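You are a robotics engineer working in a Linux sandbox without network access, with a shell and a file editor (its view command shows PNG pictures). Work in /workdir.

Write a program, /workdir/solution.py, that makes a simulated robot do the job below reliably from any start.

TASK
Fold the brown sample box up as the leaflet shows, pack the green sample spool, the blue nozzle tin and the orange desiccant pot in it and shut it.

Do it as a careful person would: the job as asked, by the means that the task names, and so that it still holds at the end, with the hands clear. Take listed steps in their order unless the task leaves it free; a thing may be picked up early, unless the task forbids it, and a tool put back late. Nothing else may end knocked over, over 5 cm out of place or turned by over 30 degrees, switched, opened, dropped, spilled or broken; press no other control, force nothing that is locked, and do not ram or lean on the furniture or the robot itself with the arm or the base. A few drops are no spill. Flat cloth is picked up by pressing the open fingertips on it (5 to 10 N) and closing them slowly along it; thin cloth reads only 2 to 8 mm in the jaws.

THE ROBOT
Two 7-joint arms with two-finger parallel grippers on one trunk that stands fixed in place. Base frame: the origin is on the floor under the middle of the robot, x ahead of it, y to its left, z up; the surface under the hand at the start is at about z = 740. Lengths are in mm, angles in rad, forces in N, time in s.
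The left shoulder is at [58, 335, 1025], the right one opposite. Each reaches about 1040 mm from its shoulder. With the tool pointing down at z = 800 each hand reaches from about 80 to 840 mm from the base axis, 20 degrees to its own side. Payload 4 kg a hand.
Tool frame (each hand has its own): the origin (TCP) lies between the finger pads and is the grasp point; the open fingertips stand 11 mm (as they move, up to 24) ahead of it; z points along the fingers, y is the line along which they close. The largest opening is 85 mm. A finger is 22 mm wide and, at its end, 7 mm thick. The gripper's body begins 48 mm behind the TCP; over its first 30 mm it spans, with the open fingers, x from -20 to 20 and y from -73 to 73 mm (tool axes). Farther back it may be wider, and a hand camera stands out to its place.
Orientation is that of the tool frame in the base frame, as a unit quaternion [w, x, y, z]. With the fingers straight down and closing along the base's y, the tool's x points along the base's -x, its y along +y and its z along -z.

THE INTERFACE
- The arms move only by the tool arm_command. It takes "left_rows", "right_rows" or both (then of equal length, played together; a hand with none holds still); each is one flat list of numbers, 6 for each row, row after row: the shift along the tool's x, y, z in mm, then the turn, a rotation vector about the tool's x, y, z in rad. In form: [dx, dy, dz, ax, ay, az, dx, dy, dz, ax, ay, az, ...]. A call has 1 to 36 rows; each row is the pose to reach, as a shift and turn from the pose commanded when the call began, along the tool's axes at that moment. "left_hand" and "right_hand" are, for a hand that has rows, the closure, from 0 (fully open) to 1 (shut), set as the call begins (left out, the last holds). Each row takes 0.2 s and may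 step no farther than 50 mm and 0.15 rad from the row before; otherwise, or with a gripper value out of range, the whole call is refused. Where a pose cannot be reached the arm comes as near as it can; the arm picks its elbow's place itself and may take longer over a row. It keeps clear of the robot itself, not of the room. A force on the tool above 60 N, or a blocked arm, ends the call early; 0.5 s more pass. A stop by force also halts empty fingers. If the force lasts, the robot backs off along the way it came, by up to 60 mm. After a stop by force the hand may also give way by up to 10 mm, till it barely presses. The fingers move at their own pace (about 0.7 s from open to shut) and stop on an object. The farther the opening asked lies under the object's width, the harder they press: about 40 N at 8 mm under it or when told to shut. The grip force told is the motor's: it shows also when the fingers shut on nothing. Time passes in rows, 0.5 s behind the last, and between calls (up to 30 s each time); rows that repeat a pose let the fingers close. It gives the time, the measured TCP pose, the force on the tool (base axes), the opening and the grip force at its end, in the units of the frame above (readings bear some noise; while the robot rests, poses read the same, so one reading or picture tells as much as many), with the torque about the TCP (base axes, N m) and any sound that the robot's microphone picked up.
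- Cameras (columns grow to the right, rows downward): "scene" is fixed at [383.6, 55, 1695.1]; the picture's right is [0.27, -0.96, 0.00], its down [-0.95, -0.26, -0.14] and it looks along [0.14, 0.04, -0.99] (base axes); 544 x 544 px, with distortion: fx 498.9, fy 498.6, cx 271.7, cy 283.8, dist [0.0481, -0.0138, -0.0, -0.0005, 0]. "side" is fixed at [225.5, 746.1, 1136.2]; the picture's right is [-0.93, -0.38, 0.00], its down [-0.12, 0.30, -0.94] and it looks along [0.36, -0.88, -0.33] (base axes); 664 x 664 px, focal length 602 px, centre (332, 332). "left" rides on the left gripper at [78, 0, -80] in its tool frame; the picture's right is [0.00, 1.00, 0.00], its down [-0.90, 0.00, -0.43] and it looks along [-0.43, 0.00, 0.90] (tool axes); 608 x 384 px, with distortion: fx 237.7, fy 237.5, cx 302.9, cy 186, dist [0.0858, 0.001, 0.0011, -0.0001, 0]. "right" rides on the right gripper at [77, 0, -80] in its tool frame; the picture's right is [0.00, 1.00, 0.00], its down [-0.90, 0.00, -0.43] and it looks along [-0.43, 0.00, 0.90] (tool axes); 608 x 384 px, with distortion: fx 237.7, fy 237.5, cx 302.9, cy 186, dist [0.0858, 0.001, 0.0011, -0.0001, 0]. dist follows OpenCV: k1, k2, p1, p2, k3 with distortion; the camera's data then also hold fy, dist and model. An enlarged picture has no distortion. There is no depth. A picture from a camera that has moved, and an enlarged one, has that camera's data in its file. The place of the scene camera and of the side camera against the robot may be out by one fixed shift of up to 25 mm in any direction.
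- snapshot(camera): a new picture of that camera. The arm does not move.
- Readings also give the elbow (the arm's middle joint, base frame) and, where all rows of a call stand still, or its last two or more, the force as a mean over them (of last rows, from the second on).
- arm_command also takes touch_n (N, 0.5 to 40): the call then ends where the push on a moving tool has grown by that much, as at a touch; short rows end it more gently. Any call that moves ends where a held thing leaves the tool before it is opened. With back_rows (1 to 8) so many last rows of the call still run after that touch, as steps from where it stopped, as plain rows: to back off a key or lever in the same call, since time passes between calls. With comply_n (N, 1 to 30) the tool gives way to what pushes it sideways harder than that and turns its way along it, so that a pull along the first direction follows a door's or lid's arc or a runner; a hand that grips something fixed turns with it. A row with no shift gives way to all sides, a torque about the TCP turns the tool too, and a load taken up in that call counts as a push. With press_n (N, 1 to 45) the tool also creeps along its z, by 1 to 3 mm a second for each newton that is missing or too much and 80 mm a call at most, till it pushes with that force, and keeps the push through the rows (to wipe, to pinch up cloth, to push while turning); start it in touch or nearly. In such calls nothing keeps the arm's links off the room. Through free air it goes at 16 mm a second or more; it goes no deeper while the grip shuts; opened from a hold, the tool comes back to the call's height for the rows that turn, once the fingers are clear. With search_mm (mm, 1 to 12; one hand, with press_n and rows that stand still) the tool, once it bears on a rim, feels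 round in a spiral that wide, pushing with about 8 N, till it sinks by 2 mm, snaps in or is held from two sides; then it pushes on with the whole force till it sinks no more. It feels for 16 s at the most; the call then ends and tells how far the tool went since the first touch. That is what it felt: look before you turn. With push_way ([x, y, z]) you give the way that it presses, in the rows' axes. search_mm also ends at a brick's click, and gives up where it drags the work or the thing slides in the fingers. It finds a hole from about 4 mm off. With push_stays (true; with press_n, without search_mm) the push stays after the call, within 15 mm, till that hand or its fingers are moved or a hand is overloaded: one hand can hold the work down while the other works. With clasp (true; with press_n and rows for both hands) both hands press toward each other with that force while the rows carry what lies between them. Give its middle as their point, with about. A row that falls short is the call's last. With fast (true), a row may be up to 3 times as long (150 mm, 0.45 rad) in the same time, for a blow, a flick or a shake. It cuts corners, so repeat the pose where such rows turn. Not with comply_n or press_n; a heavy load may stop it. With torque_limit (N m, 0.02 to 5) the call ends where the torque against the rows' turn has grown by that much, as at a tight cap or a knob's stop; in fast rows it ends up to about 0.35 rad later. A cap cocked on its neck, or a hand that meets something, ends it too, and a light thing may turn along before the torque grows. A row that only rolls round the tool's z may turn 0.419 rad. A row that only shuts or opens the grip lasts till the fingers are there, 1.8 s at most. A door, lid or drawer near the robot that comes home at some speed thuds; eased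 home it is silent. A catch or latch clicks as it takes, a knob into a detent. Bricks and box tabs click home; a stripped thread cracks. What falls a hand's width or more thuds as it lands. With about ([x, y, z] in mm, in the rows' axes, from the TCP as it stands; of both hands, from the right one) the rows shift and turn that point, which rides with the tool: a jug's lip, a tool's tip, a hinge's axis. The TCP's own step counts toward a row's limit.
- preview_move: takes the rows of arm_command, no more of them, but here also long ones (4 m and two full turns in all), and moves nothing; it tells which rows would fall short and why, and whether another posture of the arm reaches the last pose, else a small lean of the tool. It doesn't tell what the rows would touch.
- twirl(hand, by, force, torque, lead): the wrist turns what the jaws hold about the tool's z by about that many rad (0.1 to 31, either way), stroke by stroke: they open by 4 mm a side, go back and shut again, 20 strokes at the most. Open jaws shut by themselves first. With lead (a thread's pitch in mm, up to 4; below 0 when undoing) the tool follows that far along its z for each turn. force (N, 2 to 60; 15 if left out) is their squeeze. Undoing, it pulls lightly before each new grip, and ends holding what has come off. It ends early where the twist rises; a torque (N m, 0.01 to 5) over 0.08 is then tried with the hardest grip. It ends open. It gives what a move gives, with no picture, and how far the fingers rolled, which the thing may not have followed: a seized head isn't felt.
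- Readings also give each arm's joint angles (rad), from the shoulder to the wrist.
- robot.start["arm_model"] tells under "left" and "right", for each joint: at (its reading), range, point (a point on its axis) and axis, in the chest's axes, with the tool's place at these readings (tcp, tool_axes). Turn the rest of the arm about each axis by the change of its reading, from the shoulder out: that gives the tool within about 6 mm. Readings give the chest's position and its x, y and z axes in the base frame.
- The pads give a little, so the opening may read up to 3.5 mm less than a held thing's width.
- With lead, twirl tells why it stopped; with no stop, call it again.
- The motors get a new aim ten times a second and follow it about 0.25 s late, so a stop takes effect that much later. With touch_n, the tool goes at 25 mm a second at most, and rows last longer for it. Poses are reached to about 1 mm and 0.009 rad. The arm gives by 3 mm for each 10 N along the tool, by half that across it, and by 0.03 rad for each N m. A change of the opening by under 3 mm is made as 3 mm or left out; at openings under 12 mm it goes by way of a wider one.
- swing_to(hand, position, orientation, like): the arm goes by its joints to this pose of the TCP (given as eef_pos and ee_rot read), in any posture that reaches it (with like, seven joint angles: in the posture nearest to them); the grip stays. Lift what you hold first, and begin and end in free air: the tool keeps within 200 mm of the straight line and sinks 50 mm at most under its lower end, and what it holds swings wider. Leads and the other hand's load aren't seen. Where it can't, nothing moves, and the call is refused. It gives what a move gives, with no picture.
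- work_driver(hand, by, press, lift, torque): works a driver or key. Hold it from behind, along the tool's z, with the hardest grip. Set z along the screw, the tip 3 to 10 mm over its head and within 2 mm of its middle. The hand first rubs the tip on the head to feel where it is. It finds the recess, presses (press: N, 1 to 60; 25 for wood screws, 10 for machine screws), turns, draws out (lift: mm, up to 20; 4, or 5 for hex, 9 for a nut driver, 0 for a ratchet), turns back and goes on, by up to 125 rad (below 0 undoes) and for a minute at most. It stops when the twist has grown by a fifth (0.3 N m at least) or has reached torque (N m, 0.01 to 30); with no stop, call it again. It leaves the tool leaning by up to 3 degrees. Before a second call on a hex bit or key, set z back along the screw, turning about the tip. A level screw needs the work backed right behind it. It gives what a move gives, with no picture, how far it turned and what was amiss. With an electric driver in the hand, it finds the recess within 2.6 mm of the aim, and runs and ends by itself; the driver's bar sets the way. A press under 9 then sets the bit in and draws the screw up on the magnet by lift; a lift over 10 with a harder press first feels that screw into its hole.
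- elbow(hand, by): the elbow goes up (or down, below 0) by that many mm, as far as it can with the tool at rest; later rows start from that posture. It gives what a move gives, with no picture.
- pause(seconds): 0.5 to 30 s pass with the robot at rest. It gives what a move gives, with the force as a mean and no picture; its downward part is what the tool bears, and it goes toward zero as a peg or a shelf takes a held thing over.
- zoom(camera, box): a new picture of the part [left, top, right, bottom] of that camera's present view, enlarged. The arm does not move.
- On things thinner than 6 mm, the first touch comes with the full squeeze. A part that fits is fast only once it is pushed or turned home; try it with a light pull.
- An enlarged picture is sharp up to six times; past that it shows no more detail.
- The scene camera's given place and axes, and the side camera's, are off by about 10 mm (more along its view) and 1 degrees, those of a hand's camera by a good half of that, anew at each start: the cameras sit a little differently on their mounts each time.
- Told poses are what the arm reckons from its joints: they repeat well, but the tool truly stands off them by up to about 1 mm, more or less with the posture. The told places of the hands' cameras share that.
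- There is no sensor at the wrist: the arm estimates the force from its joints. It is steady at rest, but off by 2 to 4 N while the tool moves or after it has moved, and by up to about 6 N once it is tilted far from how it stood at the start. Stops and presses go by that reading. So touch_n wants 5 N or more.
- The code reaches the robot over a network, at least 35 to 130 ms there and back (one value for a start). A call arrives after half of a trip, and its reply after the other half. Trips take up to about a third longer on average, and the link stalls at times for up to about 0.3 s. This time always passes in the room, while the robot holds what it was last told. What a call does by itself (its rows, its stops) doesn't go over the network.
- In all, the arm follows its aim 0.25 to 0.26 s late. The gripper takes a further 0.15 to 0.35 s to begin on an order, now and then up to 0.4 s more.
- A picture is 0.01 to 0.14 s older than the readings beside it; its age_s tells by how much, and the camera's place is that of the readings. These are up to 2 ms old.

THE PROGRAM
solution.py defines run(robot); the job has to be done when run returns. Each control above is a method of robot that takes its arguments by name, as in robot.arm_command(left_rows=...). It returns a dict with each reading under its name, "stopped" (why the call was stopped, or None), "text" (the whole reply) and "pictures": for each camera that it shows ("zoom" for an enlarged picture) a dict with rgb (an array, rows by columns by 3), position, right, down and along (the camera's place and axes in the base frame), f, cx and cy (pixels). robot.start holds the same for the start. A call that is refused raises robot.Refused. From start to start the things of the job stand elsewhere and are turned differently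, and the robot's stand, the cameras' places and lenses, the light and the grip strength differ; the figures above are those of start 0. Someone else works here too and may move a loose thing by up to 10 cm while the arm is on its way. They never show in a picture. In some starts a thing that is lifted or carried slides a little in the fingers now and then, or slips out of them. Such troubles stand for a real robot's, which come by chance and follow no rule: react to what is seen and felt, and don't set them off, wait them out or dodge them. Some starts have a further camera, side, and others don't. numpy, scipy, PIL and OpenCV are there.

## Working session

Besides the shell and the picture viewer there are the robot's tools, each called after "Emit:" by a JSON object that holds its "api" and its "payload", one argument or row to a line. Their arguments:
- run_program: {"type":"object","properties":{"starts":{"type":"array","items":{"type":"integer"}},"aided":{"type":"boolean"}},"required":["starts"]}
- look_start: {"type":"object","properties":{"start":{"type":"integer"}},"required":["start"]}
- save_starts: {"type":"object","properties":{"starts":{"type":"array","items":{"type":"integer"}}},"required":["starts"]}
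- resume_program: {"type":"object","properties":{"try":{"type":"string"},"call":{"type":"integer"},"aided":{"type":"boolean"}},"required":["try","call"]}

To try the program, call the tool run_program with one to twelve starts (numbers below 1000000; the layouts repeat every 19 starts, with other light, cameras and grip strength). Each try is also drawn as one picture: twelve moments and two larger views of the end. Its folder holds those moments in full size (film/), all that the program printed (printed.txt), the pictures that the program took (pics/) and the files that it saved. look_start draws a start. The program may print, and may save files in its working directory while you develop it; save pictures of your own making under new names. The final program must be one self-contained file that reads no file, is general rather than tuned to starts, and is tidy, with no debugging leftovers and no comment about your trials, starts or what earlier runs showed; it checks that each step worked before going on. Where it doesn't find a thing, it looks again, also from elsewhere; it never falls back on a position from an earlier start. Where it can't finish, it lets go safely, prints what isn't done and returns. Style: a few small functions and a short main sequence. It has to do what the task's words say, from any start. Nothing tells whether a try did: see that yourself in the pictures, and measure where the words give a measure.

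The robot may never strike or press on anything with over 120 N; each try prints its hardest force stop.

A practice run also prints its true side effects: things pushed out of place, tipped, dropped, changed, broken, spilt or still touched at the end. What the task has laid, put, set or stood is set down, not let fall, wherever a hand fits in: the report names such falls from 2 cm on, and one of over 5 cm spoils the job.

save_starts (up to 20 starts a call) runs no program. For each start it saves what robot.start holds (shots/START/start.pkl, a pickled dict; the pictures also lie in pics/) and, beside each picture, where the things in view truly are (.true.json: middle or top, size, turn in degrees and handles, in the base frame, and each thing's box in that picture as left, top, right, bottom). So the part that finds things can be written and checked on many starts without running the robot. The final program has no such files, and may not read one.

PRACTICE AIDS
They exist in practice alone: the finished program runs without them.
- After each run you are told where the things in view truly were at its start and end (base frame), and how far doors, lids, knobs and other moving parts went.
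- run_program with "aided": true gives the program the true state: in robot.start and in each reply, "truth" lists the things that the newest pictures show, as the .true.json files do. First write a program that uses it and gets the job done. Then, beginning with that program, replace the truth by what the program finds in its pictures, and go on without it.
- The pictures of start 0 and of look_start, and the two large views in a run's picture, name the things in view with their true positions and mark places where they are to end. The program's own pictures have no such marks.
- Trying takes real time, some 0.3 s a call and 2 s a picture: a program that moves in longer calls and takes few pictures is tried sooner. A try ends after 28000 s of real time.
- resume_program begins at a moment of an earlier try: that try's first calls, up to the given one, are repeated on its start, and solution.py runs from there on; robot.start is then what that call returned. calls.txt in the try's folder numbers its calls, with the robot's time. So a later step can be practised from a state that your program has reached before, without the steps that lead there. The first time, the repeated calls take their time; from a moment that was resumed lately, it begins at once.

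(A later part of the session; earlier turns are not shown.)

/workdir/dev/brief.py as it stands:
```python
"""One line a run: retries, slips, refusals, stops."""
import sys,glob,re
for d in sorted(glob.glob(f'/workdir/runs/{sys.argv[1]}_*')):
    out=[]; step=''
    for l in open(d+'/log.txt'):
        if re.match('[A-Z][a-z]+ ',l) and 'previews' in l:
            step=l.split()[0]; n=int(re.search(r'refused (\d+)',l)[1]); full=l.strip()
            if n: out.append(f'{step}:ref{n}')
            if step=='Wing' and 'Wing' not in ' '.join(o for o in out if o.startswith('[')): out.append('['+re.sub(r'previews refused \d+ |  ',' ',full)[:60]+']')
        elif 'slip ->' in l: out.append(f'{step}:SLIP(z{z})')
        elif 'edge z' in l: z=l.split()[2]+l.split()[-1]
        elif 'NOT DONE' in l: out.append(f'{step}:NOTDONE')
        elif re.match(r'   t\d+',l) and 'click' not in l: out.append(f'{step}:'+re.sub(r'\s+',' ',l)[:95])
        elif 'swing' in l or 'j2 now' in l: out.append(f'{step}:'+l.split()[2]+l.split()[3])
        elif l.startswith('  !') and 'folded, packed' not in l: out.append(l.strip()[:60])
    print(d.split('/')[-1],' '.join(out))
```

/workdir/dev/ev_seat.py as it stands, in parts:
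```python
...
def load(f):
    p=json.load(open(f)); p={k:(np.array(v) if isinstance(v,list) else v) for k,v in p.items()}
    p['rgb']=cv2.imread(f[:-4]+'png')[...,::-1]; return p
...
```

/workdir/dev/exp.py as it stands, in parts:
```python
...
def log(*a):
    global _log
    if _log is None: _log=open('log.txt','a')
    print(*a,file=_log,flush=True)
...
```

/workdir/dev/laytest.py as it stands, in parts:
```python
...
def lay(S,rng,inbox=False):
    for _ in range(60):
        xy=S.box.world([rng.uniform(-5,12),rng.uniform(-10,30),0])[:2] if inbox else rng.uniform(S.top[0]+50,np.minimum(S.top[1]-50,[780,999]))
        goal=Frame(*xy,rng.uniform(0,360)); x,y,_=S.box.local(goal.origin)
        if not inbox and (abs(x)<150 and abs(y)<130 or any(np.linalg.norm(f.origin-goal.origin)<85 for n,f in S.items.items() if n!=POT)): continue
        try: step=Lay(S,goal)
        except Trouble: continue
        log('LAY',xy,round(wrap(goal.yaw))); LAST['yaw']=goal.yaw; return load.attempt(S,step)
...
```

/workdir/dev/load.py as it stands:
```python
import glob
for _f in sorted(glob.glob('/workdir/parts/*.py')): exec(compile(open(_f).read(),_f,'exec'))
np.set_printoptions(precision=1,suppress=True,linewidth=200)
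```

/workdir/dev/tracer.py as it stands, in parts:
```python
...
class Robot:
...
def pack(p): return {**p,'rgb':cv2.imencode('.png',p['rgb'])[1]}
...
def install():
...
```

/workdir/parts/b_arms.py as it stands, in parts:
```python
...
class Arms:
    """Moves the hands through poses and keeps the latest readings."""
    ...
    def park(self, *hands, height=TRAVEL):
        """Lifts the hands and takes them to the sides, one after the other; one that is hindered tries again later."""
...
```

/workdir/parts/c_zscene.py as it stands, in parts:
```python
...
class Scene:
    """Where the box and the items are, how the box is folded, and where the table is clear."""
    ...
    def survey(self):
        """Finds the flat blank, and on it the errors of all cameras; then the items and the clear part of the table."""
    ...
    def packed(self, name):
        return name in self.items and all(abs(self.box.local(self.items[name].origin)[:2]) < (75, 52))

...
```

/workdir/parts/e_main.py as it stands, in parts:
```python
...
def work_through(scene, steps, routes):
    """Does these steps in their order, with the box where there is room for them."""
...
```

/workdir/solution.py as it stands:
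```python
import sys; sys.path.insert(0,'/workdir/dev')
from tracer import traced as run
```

```bash
cd /workdir; python3 dev/brief.py 152; grep -h -B1 -A2 "edge z" runs/152_start20[49]/log.txt | grep -v "^--" | grep -v look | head -50
```

```text
152_start200 Lock: t342 #154 stopped in row 4 (right hand): the held thing left the tool; the comma  Pack:swingleft [Wing left 11  (0, 0, (0, 0)) room 33 hold [ 70. 187.] [ 90. ]
152_start201 Side:SLIP(z0.2on) Lock: t326 #146 stopped in row 3 (left hand): the held thing left the tool; the comman  [Wing left 11  (0, 0, (0, 0)) room 33 hold [ 70. 187.] [ 90. ] Wing:SLIP(z0.0over) Wing:swingright Flap:SLIP(z0.1on)
152_start204 Side:SLIP(z-0.2on) [Wing left 11  (0, 0, (0, 0)) room 34 hold [ 70. 187.] [ 90. ] Wing:SLIP(z0.0over) Wing:SLIP(z0.0over) Flap:SLIP(z0.0on) Flap:SLIP(z-0.3on)
152_start206 Lock: t322 #140 stopped in row 4 (right hand): the held thing left the tool; the comma  [Wing left 11  (0, 0, (0, 0)) room 36 hold [ 70. 187.] [ 90. ]
152_start208 [Wing left 11  (0, 0, (0, 0)) room 34 hold [ 70. 187.] [ 90. ] Wing:SLIP(z-0.1over) Flap:SLIP(z0.0on) Flap:SLIP(z-0.2on)
152_start209 Lock: t308 #141 stopped in row 4 (right hand): the held thing left the tool; the comma  Pack:swingleft [Wing left 11  (0, 0, (0, 0)) room 34 hold [ 70. 187.] [ 90. ] Wing:SLIP(z-0.3on)
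Side  left 7 previews refused 0 (0, 0, (0, 0)) room 27 hold [55.  0.] [-5.  0.  0.]
   edge z -0.3 give [10.8 -1.2  3.9] on
Side  right 8 previews refused 0 (0, 0, (0, 0)) room 27 hold [-55.   0.] [-5.  0.  0.]
   edge z -0.2 give [10.3 -0.4  3.1] on
   slip -> again with 18.0
   edge z 0.0 give [14.6 -0.1  3. ] on
Ears  left 10 previews refused 0 (135, array([-7.1, -7.1])) room 29 hold [50. 25.] [-5.  0.  0.]
Front  left 15 previews refused 0 (0, 0, (0, 0)) room 31 hold [-0. 45.] [-50.  13. -15.]
   edge z -2.4 give [ 8.8 -0.4 -0.1] over
Lock  left 19 previews refused 0 (-35, -90, -10) room 36 hold [36. 45.] [-50.   6.  -8.]
Wing  left 11 previews refused 0 (0, 0, (0, 0)) room 34 hold [ 70. 187.] [ 90.  -0. -10.]
   edge z 0.0 give [11.  -1.4  1.7] over
   slip -> again with 18.0
   edge z 0.0 give [12.  -1.6  1.3] over
   slip -> again with 21.0
   edge z 0.0 give [14.2 -1.8  0.9] over
Wing  left 12 previews refused 0 (0, 0, (0, 0)) room 30 hold [-48. 160.] [ 89.  -0. -10.]
   edge z -0.1 give [16.   3.1 10.1] on
Flap  left 12 previews refused 0 (0, 0, (0, 0)) room 26 hold [ 50. 135.] [45.  0.  0.]
   edge z 0.0 give [12.  -0.2  4. ] on
   slip -> again with 18.0
   edge z -0.3 give [14.2 -0.2  3.6] on
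   slip -> again with 21.0
   edge z -0.3 give [13.  -0.4  3.5] on
Back  left 35 previews refused 0 (85.5, 180) room 24 hold [ 91. -28.] [ 93.   2. -35.]
Side  left 9 previews refused 0 (0, 0, (0, 0)) room 27 hold [55. -0.] [26.  0.  0.]
   edge z -0.1 give [ 8.8 -0.2  1.7] on
Side  right 7 previews refused 0 (0, 0, (0, 0)) room 27 hold [-55.   0.] [26.  0.  0.]
   edge z 0.2 give [12.3  1.4  5.5] on
Ears  left 9 previews refused 0 (90, (0, 0)) room 32 hold [50. -0.] [-64.   4.  -9.]
Front  right 15 previews refused 0 (0, 0, (0, 0)) room 32 hold [-30.  45.] [71.  3.  9.]
   edge z -1.7 give [10.1 -0.1 -0.1] over
Lock  right 18 previews refused 0 (35, 90, 10) room 36 hold [-36.  45.] [72.  3.  9.]
Wing  left 11 previews refused 0 (0, 0, (0, 0)) room 34 hold [ 70. 187.] [ 90.  -0. -10.]
   edge z -0.3 give [ 9.9 -0.2  1.4] on
   slip -> again with 18.0
   edge z 0.1 give [12.2 -0.7  1.4] on
Wing  left 12 previews refused 0 (0, 0, (0, 0)) room 30 hold [-48. 160.] [ 89.  -0. -10.]
   edge z 0.1 give [16.4  1.4 10.4] on
Flap  left 12 previews refused 0 (0, 0, (0, 0)) room 26 hold [ 50. 135.] [44.  0.  0.]
   edge z -0.1 give [10.6 -0.   4.1] on
Back  left 32 previews refused 0 (85.5, 180) room 32 hold [ 91. -28.] [ 90.  -0. -35.]
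```

```bash
cd /workdir && cat dev/rebuild.py dev/laytest.py; ls runs | tail -40; tail -30 runs/140*/log.txt 2>/dev/null | head -60
```

```text
"""Rebuilds the scene of an unaided run from its pictures, up to the nth zoom, for resume_program."""
import tracer
from tracer import *
import resurvey
def rebuild(robot,run,steps):
    F=resurvey.Fake(run); F.survey()
    for aims in steps:
        while 'zoom' not in F.fs[1]: F.fs.pop(0)
        if isinstance(aims,Frame): F.box=aims; aims={}
        F.look(aims); F.bends.update(aims)
    install(); robot.start=dict(robot.pause(seconds=0.5)); R=Robot(robot); S=Scene(Arms(R))
    for h in HANDS: S.arms.aim[h]=np.r_[PARK[h],S.arms.aim[h][3],0,0]
    S.box,S.bends,S.top,S.items,S.lenses=F.box,F.bends,F.top,F.items,F.lenses
    return S
def side(s): return {f'{s} side': 88, f'{s} front ear': -24, f'{s} back ear': -24}
"""Lays the pot on its side at random places, and lets the real code stand it up."""
import tracer
from tracer import *
class Lay(Pack):
    def __init__(s,scene,goal): s.goal=goal; super().__init__(scene,POT,True)
    def options(s,scene):
        def jaws(frame,height,lean,x0=0):
            x,z=[x0,height]-9*unit(90-lean); return frame.pose([x,0,z],0,(lean,0))
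        for lean,turn in itertools.product((-60,-45,-30),range(0,360,30)):
            pick=jaws(s.item.part(0,0,turn),20,lean); put=jaws(s.goal,23,min(35,lean+90)); put[3]=pick[3]+wrap(put[3]-pick[3])
            yield s.squeeze(pick,35)+lean/2,35,[pick,raised(pick,pick[2]+HIGH),raised(put,put[2]+HIGH),put]
    def work(s): super().work(); s.scene.stowed.discard(POT)
    def done(s): return True
def lay(S,rng,inbox=False):
    for _ in range(60):
        xy=S.box.world([rng.uniform(-5,12),rng.uniform(-10,30),0])[:2] if inbox else rng.uniform(S.top[0]+50,np.minimum(S.top[1]-50,[780,999]))
        goal=Frame(*xy,rng.uniform(0,360)); x,y,_=S.box.local(goal.origin)
        if not inbox and (abs(x)<150 and abs(y)<130 or any(np.linalg.norm(f.origin-goal.origin)<85 for n,f in S.items.items() if n!=POT)): continue
        try: step=Lay(S,goal)
        except Trouble: continue
        log('LAY',xy,round(wrap(goal.yaw))); LAST['yaw']=goal.yaw; return load.attempt(S,step)
def rig(robot,count=4):
    install(); R=Robot(robot); A=Arms(R); S=Scene(A); A.park(*HANDS); S.survey(); rng=np.random.default_rng(int(S.box.origin[0]*1000))
    try:
        for k in range(count):
            if not isinstance(S.items.get(POT),Lying): lay(S,rng)
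            for _ in range(3):
                if POT not in S.items: log('search'); S.search(POT)
                if not isinstance(S.items[POT],Lying): break
                try: load.attempt(S,Stand(S,POT,_>0))
                except Trouble as t: log('PLAN',t); return
    except Exception: log(traceback.format_exc())
def collect(robot,count=14):
    """Moves the lying pot about, by the truth, and saves pictures of it."""
    install(); R=Robot(robot); A=Arms(R); S=Scene(A); A.park(*HANDS); S.survey(); rng=np.random.default_rng(int(S.box.origin[0]*1000))
    load.print=lambda *a:None
    def true(guess):
        t=TRUE[POT]; y=t['yaw']+90; y+=180*(abs(wrap(y-guess))>90); return Frame(*t['centre'][:2],y).part(-3.5,0,0)
    class Shift(Pack):
        form=LYING_POT
        def options(s,scene):
            for h in (0,180):
                pick=s.item.pose([4,0,9],h); put=goal.pose([4,0,12],h); put[3]=pick[3]+wrap(put[3]-pick[3])
                yield 0,35,[pick,raised(pick,60),raised(put,60),put]
        def holds(s): return True
        def done(s): return True
        def begin(s):
            s.arms.enter(s.hand,s.path[0],57); s.arms.move({s.hand:[s.path[1]]*2}); s.scene.view(s.hand); out[-1]['hover']=pack(LAST[s.hand]); out[-1]['hand']=s.hand
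    out=[]
    try:
        for _ in range(4):
            if TRUE[POT]['tilt']<45: lay(S,rng)
        guess=LAST['yaw']
        for k in range(count):
            S.items[POT]=f=true(guess); wide=LAST['scene']
            out.append(dict(wide=pack(wide),true=np.r_[f.origin[:2],f.yaw],tilt=TRUE[POT]['tilt'],state=state(S)))
            for _ in range(80):
                goal=Frame(*rng.uniform(S.top[0]+45,np.minimum(S.top[1]-50,[790,999])),rng.uniform(0,360))
                if any(np.linalg.norm(g.origin-goal.origin)<85 for n,g in S.items.items() if n!=POT): continue
                try: step=Shift(S,POT,True); break
                except Trouble: pass
            load.attempt(S,step); guess=goal.yaw
            pickle.dump(out,open('lying.pkl','wb'))
    except Exception: log(traceback.format_exc())
137_start95
137_start96
137_start97
137_start98
137_start99
138_start107
139_start107
140_start103
140_start107
140_start95
141_start1038
141_start1073
141_start1116
141_start96
142_start107
142_start83
143_start107
144_start107
145_start107
146_start107
147_start107
148_start200
148_start201
148_start202
148_start203
148_start204
148_start205
148_start206
148_start207
148_start208
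148_start209
149_start204
150_start204
151_start204
152_start200
152_start201
152_start204
152_start206
152_start208
152_start209
```

```bash
cd /workdir && cat parts/c_sight.py
```

```text
# ---------------------------------------------------------------- the shapes

# Each panel's parent, the way it points from its crease, and its outline, flat, from that crease on.
# The middle panels are given by their right half, the paired ones by the right one.
MIDDLE = {'floor': (None, 90, [(91.5, -69), (91.5, 69)]),
          'front wall': ('floor', -90, [(92.5, -69), (92.5, -110.1)]),
          'wall top': ('front wall', -90, [(88.3, -110.1), (88, -116.9)]),
          'inner wall': ('wall top', -90, [(88, -116.9), (85.5, -155)]),
          'back wall': ('floor', 90, [(91.3, 69), (91.3, 110.2)]),
          'lid': ('back wall', 90, [(87, 110.2), (87, 238)]),
          'flap': ('lid', 90, [(81.5, 238), (70.5, 270.3)])}
PAIRED = {'side': ('floor', 0, [(91.5, -65.7), (132.3, -65.7), (132.3, 65.7), (91.5, 65.7)]),
          'front ear': ('side', -90, [(94.4, -65.7), (94.4, -117.5), (120, -117.5), (130.3, -97.5), (130.3, -65.7)]),
          'back ear': ('side', 90, [(94.4, 65.7), (94.4, 113.5), (121, 113.5), (130.3, 94), (130.3, 65.7)]),
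          'wing': ('lid', 0, [(87, 116.2), (93, 117.5), (100, 123), (113, 141), (119, 153), (119, 219), (87, 231)]),
          'tab': ('inner wall', -90, [(33, -155), (35, -157.6), (65, -157.6), (67, -155)])}
SIDES = {'left': -1, 'right': 1}
PANELS = {name: (parent, way, np.vstack([half, np.flipud(half) * [-1, 1]]))
          for name, (parent, way, half) in MIDDLE.items()}
PANELS.update({f'{hand} {name}': (parent if parent in MIDDLE else f'{hand} {parent}', 90 + side * (way - 90),
                                  np.multiply(outline, [side, 1]))
               for name, (parent, way, outline) in PAIRED.items() for hand, side in SIDES.items()})


def prism(outline, low, high):
    return np.array([np.column_stack([outline, [z] * len(outline)]) for z in (low, high)])


def folded(bends):
    """The corners of each panel's two faces in the box frame, when the creases are bent by these angles."""
    moves, panels = {None: (np.eye(3), 0)}, {}
    for name, (parent, way, outline) in PANELS.items():
        (axes, shift), root = moves[parent], np.append(outline[0], 1.5)
        turn = cv2.Rodrigues(np.append(unit(way - 90), 0) * np.radians(bends.get(name, 0)))[0]
        axes, shift = moves[name] = axes @ turn, shift + axes @ (root - turn @ root)
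        panels[name] = prism(outline, 0, 3) @ axes.T + shift
    return panels


def disc(radius):
    return radius * unit(np.arange(0, 360, 15)).T


def oblong(length, width):
    return np.array([(1, 1), (-1, 1), (-1, -1), (1, -1)]) * [length / 2, width / 2]


# ---------------------------------------------------------------- pictures

GRAIN = 2.          # the size of a pixel in a plan of the table


class Lens:
    """What is learnt about a camera: how far its told place is off, turn and shift, and how it shows the table."""

    def __init__(self):
        self.error, self.white = np.zeros(6), None


class View:
    """A picture, as its warmth, greenness and light against the table's, and a mask of what is known in it."""

    def __init__(self, picture, lens):
        red, green, blue = cv2.split(np.log(cv2.GaussianBlur(np.float32(picture['rgb']), (0, 0), 0.7) + 6))
        tones = np.dstack([red - blue, green - (red + blue) / 2, green])
        if lens.white is None:
            bright = tones[green > np.percentile(green, 55)]
            lens.white = np.median(bright[bright[:, 0] < np.percentile(bright[:, 0], 60)], axis=0)
        self.picture, self.error, self.tones, self.known = picture, lens.error, tones - lens.white, 0 * green

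    def camera(self):
        axes = np.array([self.picture[k] for k in ('right', 'down', 'along')])
        return (self.picture['position'] - [0, 0, TABLE] + self.error[3:] @ axes,
                cv2.Rodrigues(np.radians(self.error[:3]))[0] @ axes)

    def pixels(self, points):
        position, axes = self.camera()
        x, y, depth = np.moveaxis((points - position) @ axes.T, -1, 0)
        x, y = x / np.maximum(depth, 1), y / np.maximum(depth, 1)
        k1, k2, p1, p2, k3 = self.picture.get('dist', [0] * 5)
        r = np.minimum(x * x + y * y, 3)
        gain = 1 + r * (k1 + r * (k2 + r * k3))
        x, y = x * gain + 2 * p1 * x * y + p2 * (r + 2 * x * x), y * gain + 2 * p2 * x * y + p1 * (r + 2 * y * y)
        return np.stack([self.picture['cx'] + self.picture['f'] * x,
                         self.picture['cy'] + self.picture.get('fy', self.picture['f']) * y], -1)

    def shadow(self, points):
        """The places on the table that these points hide."""
        position = self.camera()[0]
        return (position + (points - position) * position[2] / (position[2] - points[..., 2:]))[..., :2]

    def plan(self, likeness, middle, reach):
        """A likeness, and what is known, laid flat on the table round middle, with x along the rows."""
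        steps = GRAIN * np.arange(-(reach // GRAIN), reach // GRAIN + 1)
        x, y = np.meshgrid(middle[0] + steps, middle[1] + steps)
        pixels = self.pixels(np.dstack([x, y, 0 * x]))
        return likeness(*cv2.split(sample(self.tones, pixels))), sample(self.known, pixels)

    def cover(self, frame, solids):
        """A mask of what these solids hide."""
        mask = 0 * self.known
        for corners in solids:
            paint(mask, self.pixels(frame.world(corners)), 1)
        return mask

    def know(self, frame, solids):
        self.known = np.maximum(self.known, self.cover(frame, solids))


def sample(image, pixels):
    return cv2.remap(image, np.float32(pixels), None, cv2.INTER_LINEAR)


def paint(canvas, corners, value):
    hull = cv2.convexHull(np.int32(np.round(corners.reshape(-1, 2) * 16)))
    cv2.fillConvexPoly(canvas, hull, value, shift=4)


def morph(plan, operation, mm):
    size = int(mm / GRAIN) | 1
    return cv2.morphologyEx(plan, operation, cv2.getStructuringElement(cv2.MORPH_ELLIPSE, (size, size)))


def ramp(values, none, full):
    return np.clip((values - none) / (full - none), 0, 1)


def brown(warm, green, light):
    return ramp(warm, 0.14, 0.32) * ramp(warm, 1., 0.8) * ramp(light, -2.2, -1.8)


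def blue(warm, green, light):
    return morph(ramp(warm, -0.16, -0.34) * ramp(green, 0.2, 0.1), cv2.MORPH_CLOSE, 38)


def orange(warm, green, light):
    return ramp(warm, 0.7, 0.9) * ramp(green, 0.3, 0.15)


def black(warm, green, light):
    grey = ramp(warm, 0.26, 0.12) * ramp(green, 0.26, 0.14)
    return morph(ramp(morph(light * grey, cv2.MORPH_BLACKHAT, 74), 0.25, 0.55), cv2.MORPH_CLOSE, 18)


def dark(warm, green, light):
    return morph(ramp(np.percentile(light, 70) - light, 0.7, 1.), cv2.MORPH_CLOSE, 18)


def white(warm, green, light):
    """Small bright faces with something written on them."""
    face, pale = morph(light, cv2.MORPH_CLOSE, 8), ramp(light, -0.9, -0.6) * ramp(abs(warm), 0.22, 0.14)
    writing = ramp(face - light, 0.03, 0.08) * morph(pale, cv2.MORPH_ERODE, 14)
    return pale * ramp(morph(face, cv2.MORPH_TOPHAT, 46), 0.01, 0.04) * morph(writing, cv2.MORPH_DILATE, 30)


def lettered(warm, green, light):
    strokes = ramp(morph(light, cv2.MORPH_BLACKHAT, 4), 0.04, 0.08) * ramp(morph(warm, cv2.MORPH_DILATE, 10), 0.3, 0.2)
    return morph(morph(morph(strokes, cv2.MORPH_CLOSE, 8), cv2.MORPH_OPEN, 6), cv2.MORPH_DILATE, 26)


def bare(warm, green, light):
    even = morph(light, cv2.MORPH_GRADIENT, 4) < 0.15
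    return np.float32(even & (abs(warm) < 0.14) & (green < 0.1) & (light > -0.55))


def stencil(view, frame, solids, reach):
    """Weights that compare the plan of these solids with a rim round them."""
    half = int(reach // GRAIN)
    inside = np.zeros((2 * half + 1, 2 * half + 1), np.float32)
    for corners in solids:
        paint(inside, (view.shadow(frame.world(corners)) - frame.origin[:2]) / GRAIN + half, 1)
    rim = morph(inside, cv2.MORPH_DILATE, 18) - inside
    return inside / max(inside.sum(), 1) - rim / max(rim.sum(), 1)


def match(view, likeness, solids, middle, stray, yaws):
    """The frame within stray of middle in which the solids best cover the likeness, and how well, up to 1."""
    reach = max(np.linalg.norm(view.shadow(middle + c) - middle[:2], axis=-1).max() for c in solids) + 30
    plan, known = view.plan(likeness, middle, reach + stray)
    found = []
    for yaw in yaws:
        weights = stencil(view, Frame(*middle[:2], yaw), solids, reach)
        scores = cv2.matchTemplate(plan * (1 - known), weights, cv2.TM_CCORR)
        _, score, _, place = cv2.minMaxLoc(scores)
        found.append((Frame(*middle[:2] + GRAIN * np.subtract(place, len(scores) // 2), yaw), score))
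    return max(found, key=lambda entry: entry[1])


def outline_hits(view, frame, panels, reach):
    """Points on the box's outline, the outward normal at each in the picture, and where along it the card ends."""
    def across(image, middles, steps):
        return sample(image, middles[:, None] + normals[:, None] * np.c_[steps])

    points, aheads = [], []
    for corners in panels:
        for a, b in zip(corners.swapaxes(0, 1), np.roll(corners, -1, 1).swapaxes(0, 1)):
            length = np.linalg.norm(b[0] - a[0])
            for t in np.arange(3, length - 2, 5):
                points.append(a + (b - a) * t / length)
                aheads.append(points[-1][0] + (b - a)[0] / length)
    points = np.array(points)
    faces = view.pixels(frame.world(points))
    normals = unit(bearing(view.pixels(frame.world(aheads)) - faces[:, 0]) + 90).T
    beside = across(view.cover(frame, panels), faces.mean(1), [-5, -3, 3, 5]) @ [0.5, 0.5, -0.5, -0.5]
    normals *= np.sign(beside)[:, None]
    outer = np.arange(len(points)), np.einsum('nfk,nk->nf', faces, normals).argmax(1)
    steps = np.arange(-reach - 1, reach + 1.1, 0.25)
    warm = np.clip(across(view.tones, faces[outer], steps)[..., 0], -0.1, 0.7)
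    drop = warm[:, :-8] - warm[:, 8:]
    peak = np.maximum(drop - 0.7 * drop.max(1, keepdims=True), 0)
    ends = peak @ steps[4:-4] / (peak.sum(1) + 1e-9)
    within, beyond = across(view.tones, faces[outer] + normals * ends[:, None], [-3, 3]).transpose(1, 2, 0)
    good = (abs(beside) > 0.9) & (drop.max(1) > 0.12) & (brown(*within) > 0.5) & beyond.any(0)
    return points[outer][good], normals[good], (np.sum(faces[outer] * normals, 1) + ends)[good]


CAMERA_ERROR = np.array([1, 1, 1, 12, 12, 12])      # how far a camera is usually off


def fit_box(views, frame, bends, errors=()):
    """The frame that lays the box's outline on the views; the cameras' errors are fitted with it."""
    def adopt(guess):
        for error, values in zip(errors, guess[3:].reshape(-1, 6)):
            error[:] = values
        return Frame(*guess[:3])

    def costs(guess):
        box = adopt(guess)
        miss = np.concatenate([np.sum(view.pixels(box.world(points)) * normals, 1) - ends
                               for view, (points, normals, ends) in zip(views, hits)])
        return np.r_[miss / np.hypot(1, 4 * miss / reach) ** 0.75, (guess[:3] - start) / 50,
                     3 * (guess[3:].reshape(-1, 6) / CAMERA_ERROR).ravel()]

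    start = np.r_[frame.origin[:2], frame.yaw]
    guess = np.concatenate([start, *errors])
    for reach in (12, 8, 5, 3, 2) if errors else (8, 4, 2):
        hits = [outline_hits(view, adopt(guess), folded(bends).values(), reach) for view in views]
        guess = least_squares(costs, guess).x
    return adopt(guess)


# An item's length, width and height, its place in the box, its likeness from afar and in a hand's shade,
# the shape that shows this likeness, and the least match that counts.
Item = namedtuple('Item', 'size place far near shape least', defaults=[0.55])
SPOOL, TIN, POT = 'green sample spool', 'blue nozzle tin', 'orange desiccant pot'
ITEMS = {TIN: Item((59, 39, 20), (50, 7), blue, blue, prism(oblong(58, 38), 10, 20)),
         SPOOL: Item((56, 56, 24), (-47, 10), black, dark, prism(disc(28), 0, 24)),
         POT: Item((35, 35, 28), (5, 22), white, lettered, prism(disc(17), 28, 28))}
LYING_POT = Item((28, 35, 35), None, orange, orange, np.roll(prism(disc(17)[2:11], -10, 10), 1, -1) + [0, 0, 18], 0.4)


class Lying(Frame):
    """The frame of the pot's body when it lies on its side, with x toward the cap."""


def bulk(item):
    return [prism(oblong(*item.size[:2]) * 1.1, 0, item.size[2])]


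def find_item(view, item, likeness, middle, stray):
    """The item's frame within stray of middle, or None; it is then known in the view."""
    yaws = range(0, 180, 3) if item.size[0] != item.size[1] else [0]
    frame, _ = match(view, likeness, [item.shape], middle, stray, yaws[::4])
    frame, score = match(view, likeness, [item.shape], frame.origin, min(stray, 40), yaws)
    if score > item.least:
        view.know(frame, bulk(item))
        return frame


def find_lying_pot(view, middle, stray):
    """The pot's frame if it lies on its side, or None; the cap is at its brighter end."""
    def light(frame):
        cap = [[(x, y, 33) for y in (-7, 0, 7)] for x in (12, 14, 16, 18)]
        return sample(view.tones, view.pixels(frame.world(cap)))[..., 2].sum(1).max()

    body = find_item(view, LYING_POT, orange, middle, stray)
    return body and max((Lying(*body.origin[:2], body.yaw + turn) for turn in (0, 180)), key=light)


def extent(shares):
    """Where the shares first drop, on either side of their middle."""
    middle = len(shares) // 2
    down, up = (np.argmax(np.r_[half, 0] < 0.8) for half in (shares[middle::-1], shares[middle:]))
    return middle - down, middle + up


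def clear_top(view, box, items):
    """The corners of the oblong of table round the flat blank on which nothing but the items stands."""
    view.known = view.cover(box, folded({}).values())
    for name, frame in items.items():
        view.know(frame, bulk(ITEMS[name]))
    plan, known = view.plan(bare, box.origin, 500)
    clear = morph(np.maximum(plan, morph(known, cv2.MORPH_DILATE, 18)), cv2.MORPH_CLOSE, 4)
    clear, middle = cv2.morphologyEx(clear, cv2.MORPH_OPEN, np.ones((31, 31))), len(clear) // 2
    rows = extent(clear[:, middle - 10:middle + 50].mean(1))
    columns = extent(clear[slice(*rows)].mean(0))
    rows = extent(clear[:, slice(*columns)].mean(1))
    return box.origin[:2] + GRAIN * (np.c_[columns, rows] - middle)


def fit_bends(view, frame, bends, aims):
    """The bends, on the way from those given to the aims, with which the box best covers the card."""
    def stage(share):
        return bends | {name: bends.get(name, 0) * (1 - share) + aim * share for name, aim in aims.items()}

    def score(share):
        return np.vdot(card, view.cover(frame, folded(stage(share)).values())) + 100 * share

    card = 2 * brown(*cv2.split(view.tones)) - 1
    return stage(max(np.linspace(0, 1, 13), key=score))
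```

```bash
cd /workdir && cat >> dev/laytest.py <<'P'
def chain(robot):
    """The whole job, with the pot laid on its side just before it is to be packed."""
    install(); R=Robot(robot); A=Arms(R); S=Scene(A); A.park(*HANDS); S.survey(); rng=np.random.default_rng(int(S.box.origin[0]*1000))
    try:
        load.work_through(S,TRAY,blank_routes)
        for n in (SPOOL,TIN): load.pack(S,n)
        lay(S,rng)
        load.pack(S,POT)
        load.work_through(S,LID,tray_routes); log('DONE')
    except Exception: log(traceback.format_exc())
P
printf "import sys; sys.path.insert(0,'/workdir/dev')\nfrom laytest import chain as run\n" > solution.py; head -12 dev/tracer.py | head -5; grep -n "def pack" dev/tracer.py
```

```text
"""Runs the real program with logging against the truth (when aided)."""
import load
from exp import *
import time,traceback,json
N=[0]; LAST={}
28:def pack(p): return {**p,'rgb':cv2.imencode('.png',p['rgb'])[1]}
```

Emit:
{"api": "run_program", "payload": {
  "starts": [210,211,212,213],
  "aided": true
}}

```text
start 210: the program ran to its end; ended at 697 s after 351 calls; force stops 0; side effects: none; picture: runs/153_start210/film.png
truly, at the start (base frame, mm): brown sample box middle [498.0, 44.0, 741.0], turned -94.0 degrees; green sample spool middle [534.0, 223.0, 752.0], turned 136.0 degrees; brown sample box inside top [499.0, 44.0, 743.0], turned -94.0 degrees; blue nozzle tin middle [514.0, -198.0, 750.0], turned -149.0 degrees; orange desiccant pot middle [360.0, -187.0, 754.0], turned -66.0 degrees; brown sample box left side middle [506.0, 156.0, 741.0], turned to 0.0 degrees (shut 90.0, open 0.0); brown sample box left front ear middle [415.0, 163.0, 741.0], turned to -0.0 degrees (shut 90.0, open 0.0);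 brown sample box left back ear middle [595.0, 149.0, 741.0], turned to 0.0 degrees (shut 90.0, open 0.0); brown sample box right back ear middle [578.0, -74.0, 741.0], turned to 0.0 degrees (shut 90.0, open 0.0); brown sample box right side middle [489.0, -68.0, 741.0], turned to 0.0 degrees (shut 90.0, open 0.0); brown sample box front wall middle [408.0, 51.0, 741.0], turned to -0.0 degrees (shut 90.0, open 0.0); brown sample box wall top middle [384.0, 53.0, 741.0], turned to -0.0 degrees (shut 90.0, open 0.0); brown sample box left lid wing middle [682.0, 132.0, 741.0], turned to 0.0 degrees (shut 90.0, open 0.0); brown sample box back wall middle [587.0, 37.0, 741.0], turned to -0.0 degrees (shut 90.0, open 0.0); brown sample box inner wall middle [361.0, 55.0, 741.0], turned to 0.0 degrees (shut 90.0, open 0.0); brown sample box right lid wing middle [666.0, -72.0, 741.0], turned to 0.0 degrees (shut 90.0, open 0.0)
truly, at the end (base frame, mm): brown sample box middle [490.0, -40.0, 741.0], turned 1.0 degrees; green sample spool middle [445.0, -30.0, 755.0], turned -135.0 degrees; brown sample box inside top [490.0, -38.0, 743.0], turned 1.0 degrees; blue nozzle tin middle [542.0, -33.0, 753.0], turned -91.0 degrees; orange desiccant pot middle [498.0, -18.0, 757.0], turned 112.0 degrees; yellow cloth middle [563.0, 529.0, 758.0], its own corners [[491.0, 599.0, 743.0], [561.0, 522.0, 743.0], [688.0, 484.0, 743.0], [494.0, 516.0, 743.0]], 25% lying open; brown sample box left front ear middle [424.0, -107.0, 762.0], turned to 89.5 degrees (shut 90.0, open 0.0); brown sample box wall top middle [490.0, -106.0, 782.0], turned to 92.2 degrees (shut 90.0, open 0.0); planet carrier middle [619.0, -546.0, 758.0], turned -81.0 degrees; brown sample box front wall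 middle [490.0, -109.0, 762.0], turned to 89.3 degrees (shut 90.0, open 0.0); brown sample box inner wall middle [490.0, -102.0, 762.0], turned to 86.8 degrees (shut 90.0, open 0.0); brown sample box lid flap middle [490.0, -98.0, 763.0], turned to 84.9 degrees (shut 90.0, open 0.0); ring gear middle [579.0, -672.0, 754.0], turned -108.0 degrees; brown sample box right front ear middle [556.0, -105.0, 762.0], turned to 89.5 degrees (shut 90.0, open 0.0); brown sample box left side middle [398.0, -41.0, 762.0], turned to 89.8 degrees (shut 90.0, open 0.0); brown sample box left lid wing middle [402.0, -36.0, 765.0], turned to 88.3 degrees (shut 90.0, open 0.0)
truly, parts that move: brown sample box left side turns from 90 (shut) to 0 (open) degrees: 0 at the start, 0 to 154 on the way, 89.8 at the end; brown sample box left front ear turns from 90 (shut) to 0 (open) degrees: -0 at the start, -57 to 143.9 on the way, 89.5 at the end; brown sample box left back ear turns from 90 (shut) to 0 (open) degrees: 0 at the start, -56.9 to 145 on the way, 89.3 at the end; brown sample box right back ear turns from 90 (shut) to 0 (open) degrees: 0 at the start, -59.6 to 147.9 on the way, 89.3 at the end; brown sample box right side turns from 90 (shut) to 0 (open) degrees: 0 at the start, 0 to 154.7 on the way, 90.1 at the end; brown sample box front wall turns from 90 (shut) to 0 (open) degrees: -0 at the start, -0.1 to 90.7 on the way, 89.3 at the end; brown sample box wall top turns from 90 (shut) to 0 (open) degrees: -0 at the start, -0 to 97.7 on the way, 92.2 at the end; brown sample box left lid wing turns from 90 (shut) to 0 (open) degrees: 0 at the start, -0.1 to 157.6 on the way, 88.3 at the end

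start 211: the program ran to its end; ended at 686 s after 357 calls; force stops 0; side effects: none; picture: runs/153_start211/film.png
truly, at the start (base frame, mm): brown sample box middle [543.0, 23.0, 741.0], turned -74.0 degrees; green sample spool middle [767.0, 289.0, 752.0], turned 30.0 degrees; brown sample box inside top [545.0, 24.0, 743.0], turned -74.0 degrees; blue nozzle tin middle [521.0, -162.0, 750.0], turned -169.0 degrees; orange desiccant pot middle [755.0, -107.0, 754.0], turned -13.0 degrees; brown sample box right front ear middle [485.0, -109.0, 741.0], turned to -0.0 degrees (shut 90.0, open 0.0); brown sample box right side middle [573.0, -85.0, 741.0], turned to 0.0 degrees (shut 90.0, open 0.0); brown sample box front wall middle [457.0, -1.0, 741.0], turned to -0.0 degrees (shut 90.0, open 0.0); brown sample box right back ear middle [659.0, -61.0, 741.0], turned to 0.0 degrees (shut 90.0, open 0.0); brown sample box wall top middle [434.0, -7.0, 741.0], turned to -0.0 degrees (shut 90.0, open 0.0); brown sample box left side middle [513.0, 131.0, 741.0], turned to 0.0 degrees (shut 90.0, open 0.0); brown sample box inner wall middle [411.0, -14.0, 741.0], turned to -0.0 degrees (shut 90.0, open 0.0); brown sample box left back ear middle [599.0, 155.0, 741.0], turned to 0.0 degrees (shut 90.0, open 0.0); brown sample box left front ear middle [425.0, 106.0, 741.0], turned to -0.0 degrees (shut 90.0, open 0.0); brown sample box back wall middle [630.0, 47.0, 741.0], turned to -0.0 degrees (shut 90.0, open 0.0); brown sample box left lid wing middle [686.0, 169.0, 741.0], turned to 0.0 degrees (shut 90.0, open 0.0)
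truly, at the end (base frame, mm): brown sample box middle [517.0, -51.0, 741.0], turned 2.0 degrees; green sample spool middle [473.0, -42.0, 755.0], turned 61.0 degrees; brown sample box inside top [517.0, -49.0, 743.0], turned 2.0 degrees; blue nozzle tin middle [567.0, -44.0, 753.0], turned -88.0 degrees; orange desiccant pot middle [524.0, -28.0, 757.0], turned 138.0 degrees; brown sample box left front ear middle [453.0, -119.0, 762.0], turned to 89.5 degrees (shut 90.0, open 0.0); brown sample box wall top middle [519.0, -117.0, 782.0], turned to 91.6 degrees (shut 90.0, open 0.0); brown sample box front wall middle [519.0, -120.0, 762.0], turned to 89.3 degrees (shut 90.0, open 0.0); brown sample box inner wall middle [518.0, -113.0, 762.0], turned to 87.4 degrees (shut 90.0, open 0.0); brown sample box lid flap middle [518.0, -109.0, 765.0], turned to 85.6 degrees (shut 90.0, open 0.0); brown sample box left side middle [425.0, -54.0, 762.0], turned to 90.2 degrees (shut 90.0, open 0.0); brown sample box left lid wing middle [430.0, -49.0, 766.0], turned to 90.1 degrees (shut 90.0, open 0.0); brown sample box right front ear middle [584.0, -115.0, 762.0], turned to 89.5 degrees (shut 90.0, open 0.0); yellow cloth middle [662.0, 579.0, 758.0], its own corners [[591.0, 650.0, 743.0], [661.0, 572.0, 743.0], [787.0, 534.0, 743.0], [594.0, 566.0, 743.0]], 25% lying open; brown sample box lid middle [516.0, -44.0, 782.0], turned to 93.8 degrees (shut 90.0, open 0.0); ring gear middle [679.0, -622.0, 754.0], turned -108.0 degrees
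truly, parts that move: brown sample box right front ear turns from 90 (shut) to 0 (open) degrees: -0 at the start, -59.7 to 143 on the way, 89.5 at the end; brown sample box right side turns from 90 (shut) to 0 (open) degrees: 0 at the start, 0 to 154.8 on the way, 90.2 at the end; brown sample box front wall turns from 90 (shut) to 0 (open) degrees: -0 at the start, -0.1 to 90.7 on the way, 89.3 at the end; brown sample box right back ear turns from 90 (shut) to 0 (open) degrees: 0 at the start, -59.7 to 146.3 on the way, 89.3 at the end; brown sample box wall top turns from 90 (shut) to 0 (open) degrees: -0 at the start, -0 to 98 on the way, 91.6 at the end; brown sample box left side turns from 90 (shut) to 0 (open) degrees: 0 at the start, 0 to 155.1 on the way, 90.2 at the end; brown sample box inner wall turns from 90 (shut) to 0 (open) degrees: -0 at the start, -0 to 108.9 on the way, 87.4 at the end; brown sample box left back ear turns from 90 (shut) to 0 (open) degrees: 0 at the start, -60.7 to 149.9 on the way, 89.3 at the end

start 212: the program ran to its end; ended at 702 s after 358 calls; force stops 0; side effects: none; picture: runs/153_start212/film.png
truly, at the start (base frame, mm): brown sample box middle [520.0, 39.0, 741.0], turned -109.0 degrees; green sample spool middle [582.0, 217.0, 752.0], turned 147.0 degrees; brown sample box inside top [521.0, 38.0, 743.0], turned -109.0 degrees; blue nozzle tin middle [568.0, -202.0, 750.0], turned -158.0 degrees; orange desiccant pot middle [705.0, -194.0, 754.0], turned 147.0 degrees; brown sample box left front ear middle [469.0, 174.0, 741.0], turned to -0.0 degrees (shut 90.0, open 0.0); brown sample box left side middle [556.0, 145.0, 741.0], turned to 0.0 degrees (shut 90.0, open 0.0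); brown sample box front wall middle [435.0, 67.0, 741.0], turned to -0.0 degrees (shut 90.0, open 0.0); brown sample box wall top middle [412.0, 75.0, 741.0], turned to -0.0 degrees (shut 90.0, open 0.0); brown sample box inner wall middle [390.0, 83.0, 741.0], turned to -0.0 degrees (shut 90.0, open 0.0); brown sample box right back ear middle [568.0, -96.0, 741.0], turned to 0.0 degrees (shut 90.0, open 0.0); brown sample box left back ear middle [640.0, 116.0, 741.0], turned to 0.0 degrees (shut 90.0, open 0.0); brown sample box right side middle [484.0, -68.0, 741.0], turned to 0.0 degrees (shut 90.0, open 0.0); brown sample box right lid wing middle [654.0, -115.0, 741.0], turned to 0.0 degrees (shut 90.0, open 0.0); brown sample box right front ear middle [397.0, -38.0, 741.0], turned to -0.0 degrees (shut 90.0, open 0.0); brown sample box back wall middle [605.0, 10.0, 741.0], turned to -0.0 degrees (shut 90.0, open 0.0)
truly, at the end (base frame, mm): brown sample box middle [516.0, -46.0, 741.0], turned 2.0 degrees; green sample spool middle [468.0, -36.0, 755.0], turned -109.0 degrees; brown sample box inside top [516.0, -44.0, 743.0], turned 2.0 degrees; blue nozzle tin middle [569.0, -40.0, 753.0], turned -89.0 degrees; orange desiccant pot middle [523.0, -24.0, 757.0], turned -85.0 degrees; brown sample box left front ear middle [453.0, -114.0, 762.0], turned to 89.5 degrees (shut 90.0, open 0.0); brown sample box wall top middle [518.0, -112.0, 782.0], turned to 91.1 degrees (shut 90.0, open 0.0); brown sample box front wall middle [519.0, -115.0, 762.0], turned to 89.3 degrees (shut 90.0, open 0.0); brown sample box inner wall middle [518.0, -108.0, 762.0], turned to 87.9 degrees (shut 90.0, open 0.0); brown sample box lid flap middle [518.0, -104.0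, 765.0], turned to 85.6 degrees (shut 90.0, open 0.0); yellow cloth middle [662.0, 529.0, 758.0], its own corners [[591.0, 600.0, 743.0], [661.0, 522.0, 743.0], [787.0, 484.0, 743.0], [594.0, 516.0, 743.0]], 25% lying open; brown sample box left side middle [424.0, -50.0, 762.0], turned to 90.4 degrees (shut 90.0, open 0.0); brown sample box left lid wing middle [429.0, -45.0, 766.0], turned to 89.8 degrees (shut 90.0, open 0.0); brown sample box right front ear middle [584.0, -109.0, 762.0], turned to 89.5 degrees (shut 90.0, open 0.0); brown sample box lid middle [515.0, -39.0, 782.0], turned to 93.8 degrees (shut 90.0, open 0.0); brown sample box left back ear middle [445.0, 17.0, 762.0], turned to 89.3 degrees (shut 90.0, open 0.0)
truly, parts that move: brown sample box left front ear turns from 90 (shut) to 0 (open) degrees: -0 at the start, -57 to 142.1 on the way, 89.5 at the end; brown sample box left side turns from 90 (shut) to 0 (open) degrees: 0 at the start, 0 to 154 on the way, 90.4 at the end; brown sample box front wall turns from 90 (shut) to 0 (open) degrees: -0 at the start, -0.1 to 90.7 on the way, 89.3 at the end; brown sample box wall top turns from 90 (shut) to 0 (open) degrees: -0 at the start, -0.1 to 98.4 on the way, 91.1 at the end; brown sample box inner wall turns from 90 (shut) to 0 (open) degrees: -0 at the start, -0.2 to 109.1 on the way, 87.9 at the end; brown sample box right back ear turns from 90 (shut) to 0 (open) degrees: 0 at the start, -57.1 to 151.1 on the way, 89.3 at the end; brown sample box left back ear turns from 90 (shut) to 0 (open) degrees: 0 at the start, -56.9 to 146.2 on the way, 89.3 at the end; brown sample box right side turns from 90 (shut) to 0 (open) degrees: 0 at the start, 0 to 154 on the way, 90.2 at the end

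start 213: the program ran to its end; ended at 797 s after 389 calls; force stops 0; side effects: none; picture: runs/153_start213/film.png
truly, at the start (base frame, mm): brown sample box middle [580.0, -11.0, 741.0], turned -98.0 degrees; green sample spool middle [624.0, 188.0, 752.0], turned 19.0 degrees; brown sample box inside top [581.0, -12.0, 743.0], turned -98.0 degrees; blue nozzle tin middle [556.0, -253.0, 750.0], turned -55.0 degrees; orange desiccant pot middle [781.0, -208.0, 754.0], turned -114.0 degrees; brown sample box left front ear middle [506.0, 113.0, 741.0], turned to -0.0 degrees (shut 90.0, open 0.0); brown sample box right side middle [563.0, -122.0, 741.0], turned to 0.0 degrees (shut 90.0, open 0.0); brown sample box left side middle [596.0, 100.0, 741.0], turned to 0.0 degrees (shut 90.0, open 0.0); brown sample box right back ear middle [651.0, -135.0, 741.0], turned to 0.0 degrees (shut 90.0, open 0.0); brown sample box right front ear middle [473.0, -109.0, 741.0], turned to -0.0 degrees (shut 90.0, open 0.0); brown sample box wall top middle [467.0, 5.0, 741.0], turned to -0.0 degrees (shut 90.0, open 0.0); brown sample box front wall middle [491.0, 2.0, 741.0], turned to -0.0 degrees (shut 90.0, open 0.0); brown sample box inner wall middle [444.0, 9.0, 741.0], turned to -0.0 degrees (shut 90.0, open 0.0); brown sample box left back ear middle [684.0, 86.0, 741.0], turned to 0.0 degrees (shut 90.0, open 0.0); brown sample box right lid wing middle [740.0, -138.0, 741.0], turned to 0.0 degrees (shut 90.0, open 0.0); brown sample box back wall middle [669.0, -24.0, 741.0], turned to -0.0 degrees (shut 90.0, open 0.0)
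truly, at the end (base frame, mm): brown sample box middle [560.0, -49.0, 741.0], turned 0.0 degrees; green sample spool middle [516.0, -38.0, 755.0], turned 108.0 degrees; brown sample box inside top [560.0, -47.0, 743.0], turned 0.0 degrees; blue nozzle tin middle [614.0, -43.0, 753.0], turned 89.0 degrees; orange desiccant pot middle [569.0, -27.0, 757.0], turned 60.0 degrees; brown sample box left front ear middle [495.0, -115.0, 762.0], turned to 89.5 degrees (shut 90.0, open 0.0); brown sample box wall top middle [560.0, -115.0, 782.0], turned to 91.2 degrees (shut 90.0, open 0.0); brown sample box front wall middle [560.0, -118.0, 762.0], turned to 89.3 degrees (shut 90.0, open 0.0); brown sample box inner wall middle [560.0, -111.0, 762.0], turned to 87.9 degrees (shut 90.0, open 0.0); brown sample box lid flap middle [560.0, -107.0, 763.0], turned to 85.1 degrees (shut 90.0, open 0.0); brown sample box left side middle [469.0, -49.0, 762.0], turned to 90.5 degrees (shut 90.0, open 0.0); brown sample box left lid wing middle [473.0, -44.0, 766.0], turned to 89.8 degrees (shut 90.0, open 0.0); yellow cloth middle [713.0, 479.0, 758.0], its own corners [[641.0, 550.0, 743.0], [711.0, 472.0, 743.0], [838.0, 435.0, 743.0], [644.0, 466.0, 743.0]], 25% lying open; brown sample box right front ear middle [626.0, -115.0, 762.0], turned to 89.5 degrees (shut 90.0, open 0.0); brown sample box lid middle [560.0, -42.0, 781.0], turned to 94.3 degrees (shut 90.0, open 0.0); brown sample box left back ear middle [493.0, 17.0, 762.0], turned to 89.3 degrees (shut 90.0, open 0.0)
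truly, parts that move: brown sample box left front ear turns from 90 (shut) to 0 (open) degrees: -0 at the start, -56.5 to 141.6 on the way, 89.5 at the end; brown sample box right side turns from 90 (shut) to 0 (open) degrees: 0 at the start, 0 to 152 on the way, 90.2 at the end; brown sample box left side turns from 90 (shut) to 0 (open) degrees: 0 at the start, 0 to 153.9 on the way, 90.5 at the end; brown sample box right back ear turns from 90 (shut) to 0 (open) degrees: 0 at the start, -49.8 to 149.1 on the way, 89.3 at the end; brown sample box right front ear turns from 90 (shut) to 0 (open) degrees: -0 at the start, -49.8 to 144.4 on the way, 89.5 at the end; brown sample box wall top turns from 90 (shut) to 0 (open) degrees: -0 at the start, -1.7 to 98.7 on the way, 91.2 at the end; brown sample box front wall turns from 90 (shut) to 0 (open) degrees: -0 at the start, -0.1 to 90.8 on the way, 89.3 at the end; brown sample box inner wall turns from 90 (shut) to 0 (open) degrees: -0 at the start, -2.5 to 108.7 on the way, 87.9 at the end
```

```bash
cd /workdir; python3 dev/brief.py 153; for s in 210 211 212 213; do echo == $s; sed -n '/^LAY/,/^Slide\|^Wing/p' runs/153_start$s/log.txt | cut -c1-170; done
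```

```text
153_start210 Lock: t307 #140 stopped in row 4 (left hand): the held thing left the tool; the comman  Stand:NOTDONE [Wing left 11  (0, 0, (0, 0)) room 33 hold [ 70. 187.] [ 90. ] Shut:swingleft
153_start211 Side:SLIP(z0.1on) Stand:NOTDONE [Wing left 13  (12, 0, (0, 0)) room 41 hold [ 70. 160.] [ 90.] Flap:SLIP(z0.1on)
153_start212 Side:SLIP(z0.2on) Lock: t306 #144 stopped in row 3 (left hand): the held thing left the tool; the comman  Lock: t308 #146 stopped in row 4 (left hand): the held thing left the tool; the comman  Stand:NOTDONE [Wing left 13  (12, 0, (0, 0)) room 41 hold [ 70. 160.] [ 90.] Wing:swingright Flap:SLIP(z-0.1on)
153_start213 Side:SLIP(z0.5on) Lock: t326 #145 stopped in row 3 (left hand): the held thing left the tool; the comman  Lock: t330 #148 stopped in row 3 (left hand): the held thing left the tool; the comman  Lock:swingright Stand:NOTDONE Stand:NOTDONE [Wing right 16  (12, 0, (0, 0)) room 42 hold [ 70. 187.] [-91] Flap:SLIP(z0.4on) Flap:SLIP(z0.3on)
== 210
LAY [539.1 216.8] -20
Lay orange desiccant pot left -7 previews refused 0 35
   hover 0.89 [-2.  0.] [2.4 0.1]
  look t397 #198 box [499.2  44.2 -94. ] err [-0.2  0.2 -0. ]   pot tilt 88 yaw 67.0 LYING -18
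   at [-175.9   21.8   17. ]
Stand orange desiccant pot left 23 previews refused 0 35
   hover 0.52 [4. 4.] [-0.6  3.1]
  look t419 #211 box [499.2  44.2 -94. ] err [-0.2  0.2 -0. ] 
  NOT DONE
   at [ -0.1 159.4  17. ]
Pack orange desiccant pot left 7 previews refused 0 35
   hover 0.8 [-2.  2.] [0.4 2.1]
  look t440 #224 box [499.2  44.2 -94. ] err [-0.2  0.2 -0. ] 
   at [ 5.5 21.4 17. ]
Slide  left 3 previews refused 0 
== 211
LAY [508.6 255. ] 49
Lay orange desiccant pot left -7 previews refused 0 35
   hover 0.74 [-4. -2.] [-4.6  0.3]
  look t388 #200 box [542.4  24.3 -73.8] err [ 0.5 -0.7  0.2]   pot off [-3.6 -5.7]  pot tilt 88 yaw 137.0 LYING 45
   at [-227.4   26.7   17. ]
Stand orange desiccant pot left 23 previews refused 0 35
   hover 0.54 [-2.  0.] [-5.6 -5.7]
  look t406 #213 box [542.4  24.4 -73.8] err [ 0.5 -0.7  0.2] 
  NOT DONE
   at [ -0.1 159.2  17. ]
Pack orange desiccant pot left 7 previews refused 0 35
   hover 0.88 [-6.  0.] [-5.6  0.3]
  look t427 #226 box [542.4  24.3 -73.8] err [ 0.5 -0.7  0.2] 
   at [ 6.6 23.1 17. ]
Slide  left 3 previews refused 0 
== 212
LAY [525.8 255.4] -40
Lay orange desiccant pot left -7 previews refused 0 35
   hover 0.84 [ 6. -2.] [ 3.6 -1.5]
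  look t400 #201 box [ 516.4   35.6 -108.8] err [ 1.9 -1.1  0.2]   pot tilt 88 yaw 63.0 LYING -39
   at [-209.6  -66.9   17. ]
Stand orange desiccant pot left 23 previews refused 0 35
   hover 0.51 [4. 2.] [1.6 1.5]
  look t420 #214 box [ 516.3   35.6 -108.8] err [ 1.9 -1.1  0.2] 
  NOT DONE
   at [  2.9 157.5  17. ]
Pack orange desiccant pot right 7 previews refused 0 35
   hover 0.84 [ 0. -2.] [-1.4 -2.5]
  look t438 #227 box [ 517.1   36.1 -109. ] err [ 1.2 -0.6 -0. ] 
   at [ 5.2 21.9 17. ]
Slide  left 3 previews refused 0 
== 213
LAY [754.7 139.3] -168
Lay orange desiccant pot left -5 previews refused 0 35
   hover 0.67 [ 6. -2.] [ 3.5 -2. ]
  look t423 #203 box [576.3 -10.1 -98.8] err [-0.6 -1.8  0.2]   pot tilt 88 yaw 103.0 LYING 39
   at [-176.8  151.2   17. ]
Stand orange desiccant pot left 57 previews refused 0 35
   hover 0.89 [2. 2.] [5.5 2. ]
  look t450 #217 box [576.3 -10.2 -98.8] err [-0.5 -1.8  0.2]   pot off [ 3.5 -4. ]  pot tilt 88 yaw 51.0 LYING 144
  NOT DONE
   at [ -5.  139.9  20. ]
Stand orange desiccant pot right 31 previews refused 0 35
   hover 0.59 [-2.  0.] [ 1.5 -4. ]
  look t475 #231 box [576.3 -10.2 -98.9] err [-0.5 -1.8  0.1]  NO  pot
  NOT DONE
   at [ -2.2 154.6  17. ]
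Pack orange desiccant pot right 10 previews refused 0 35
   hover 0.85 [2. 0.] [1.5 1. ]
  look t510 #253 box [576.3 -10.2 -98.9] err [-0.5 -1.8  0.1] 
   at [ 4.8 21.  17. ]
Slide  right 4 previews refused 0 
```

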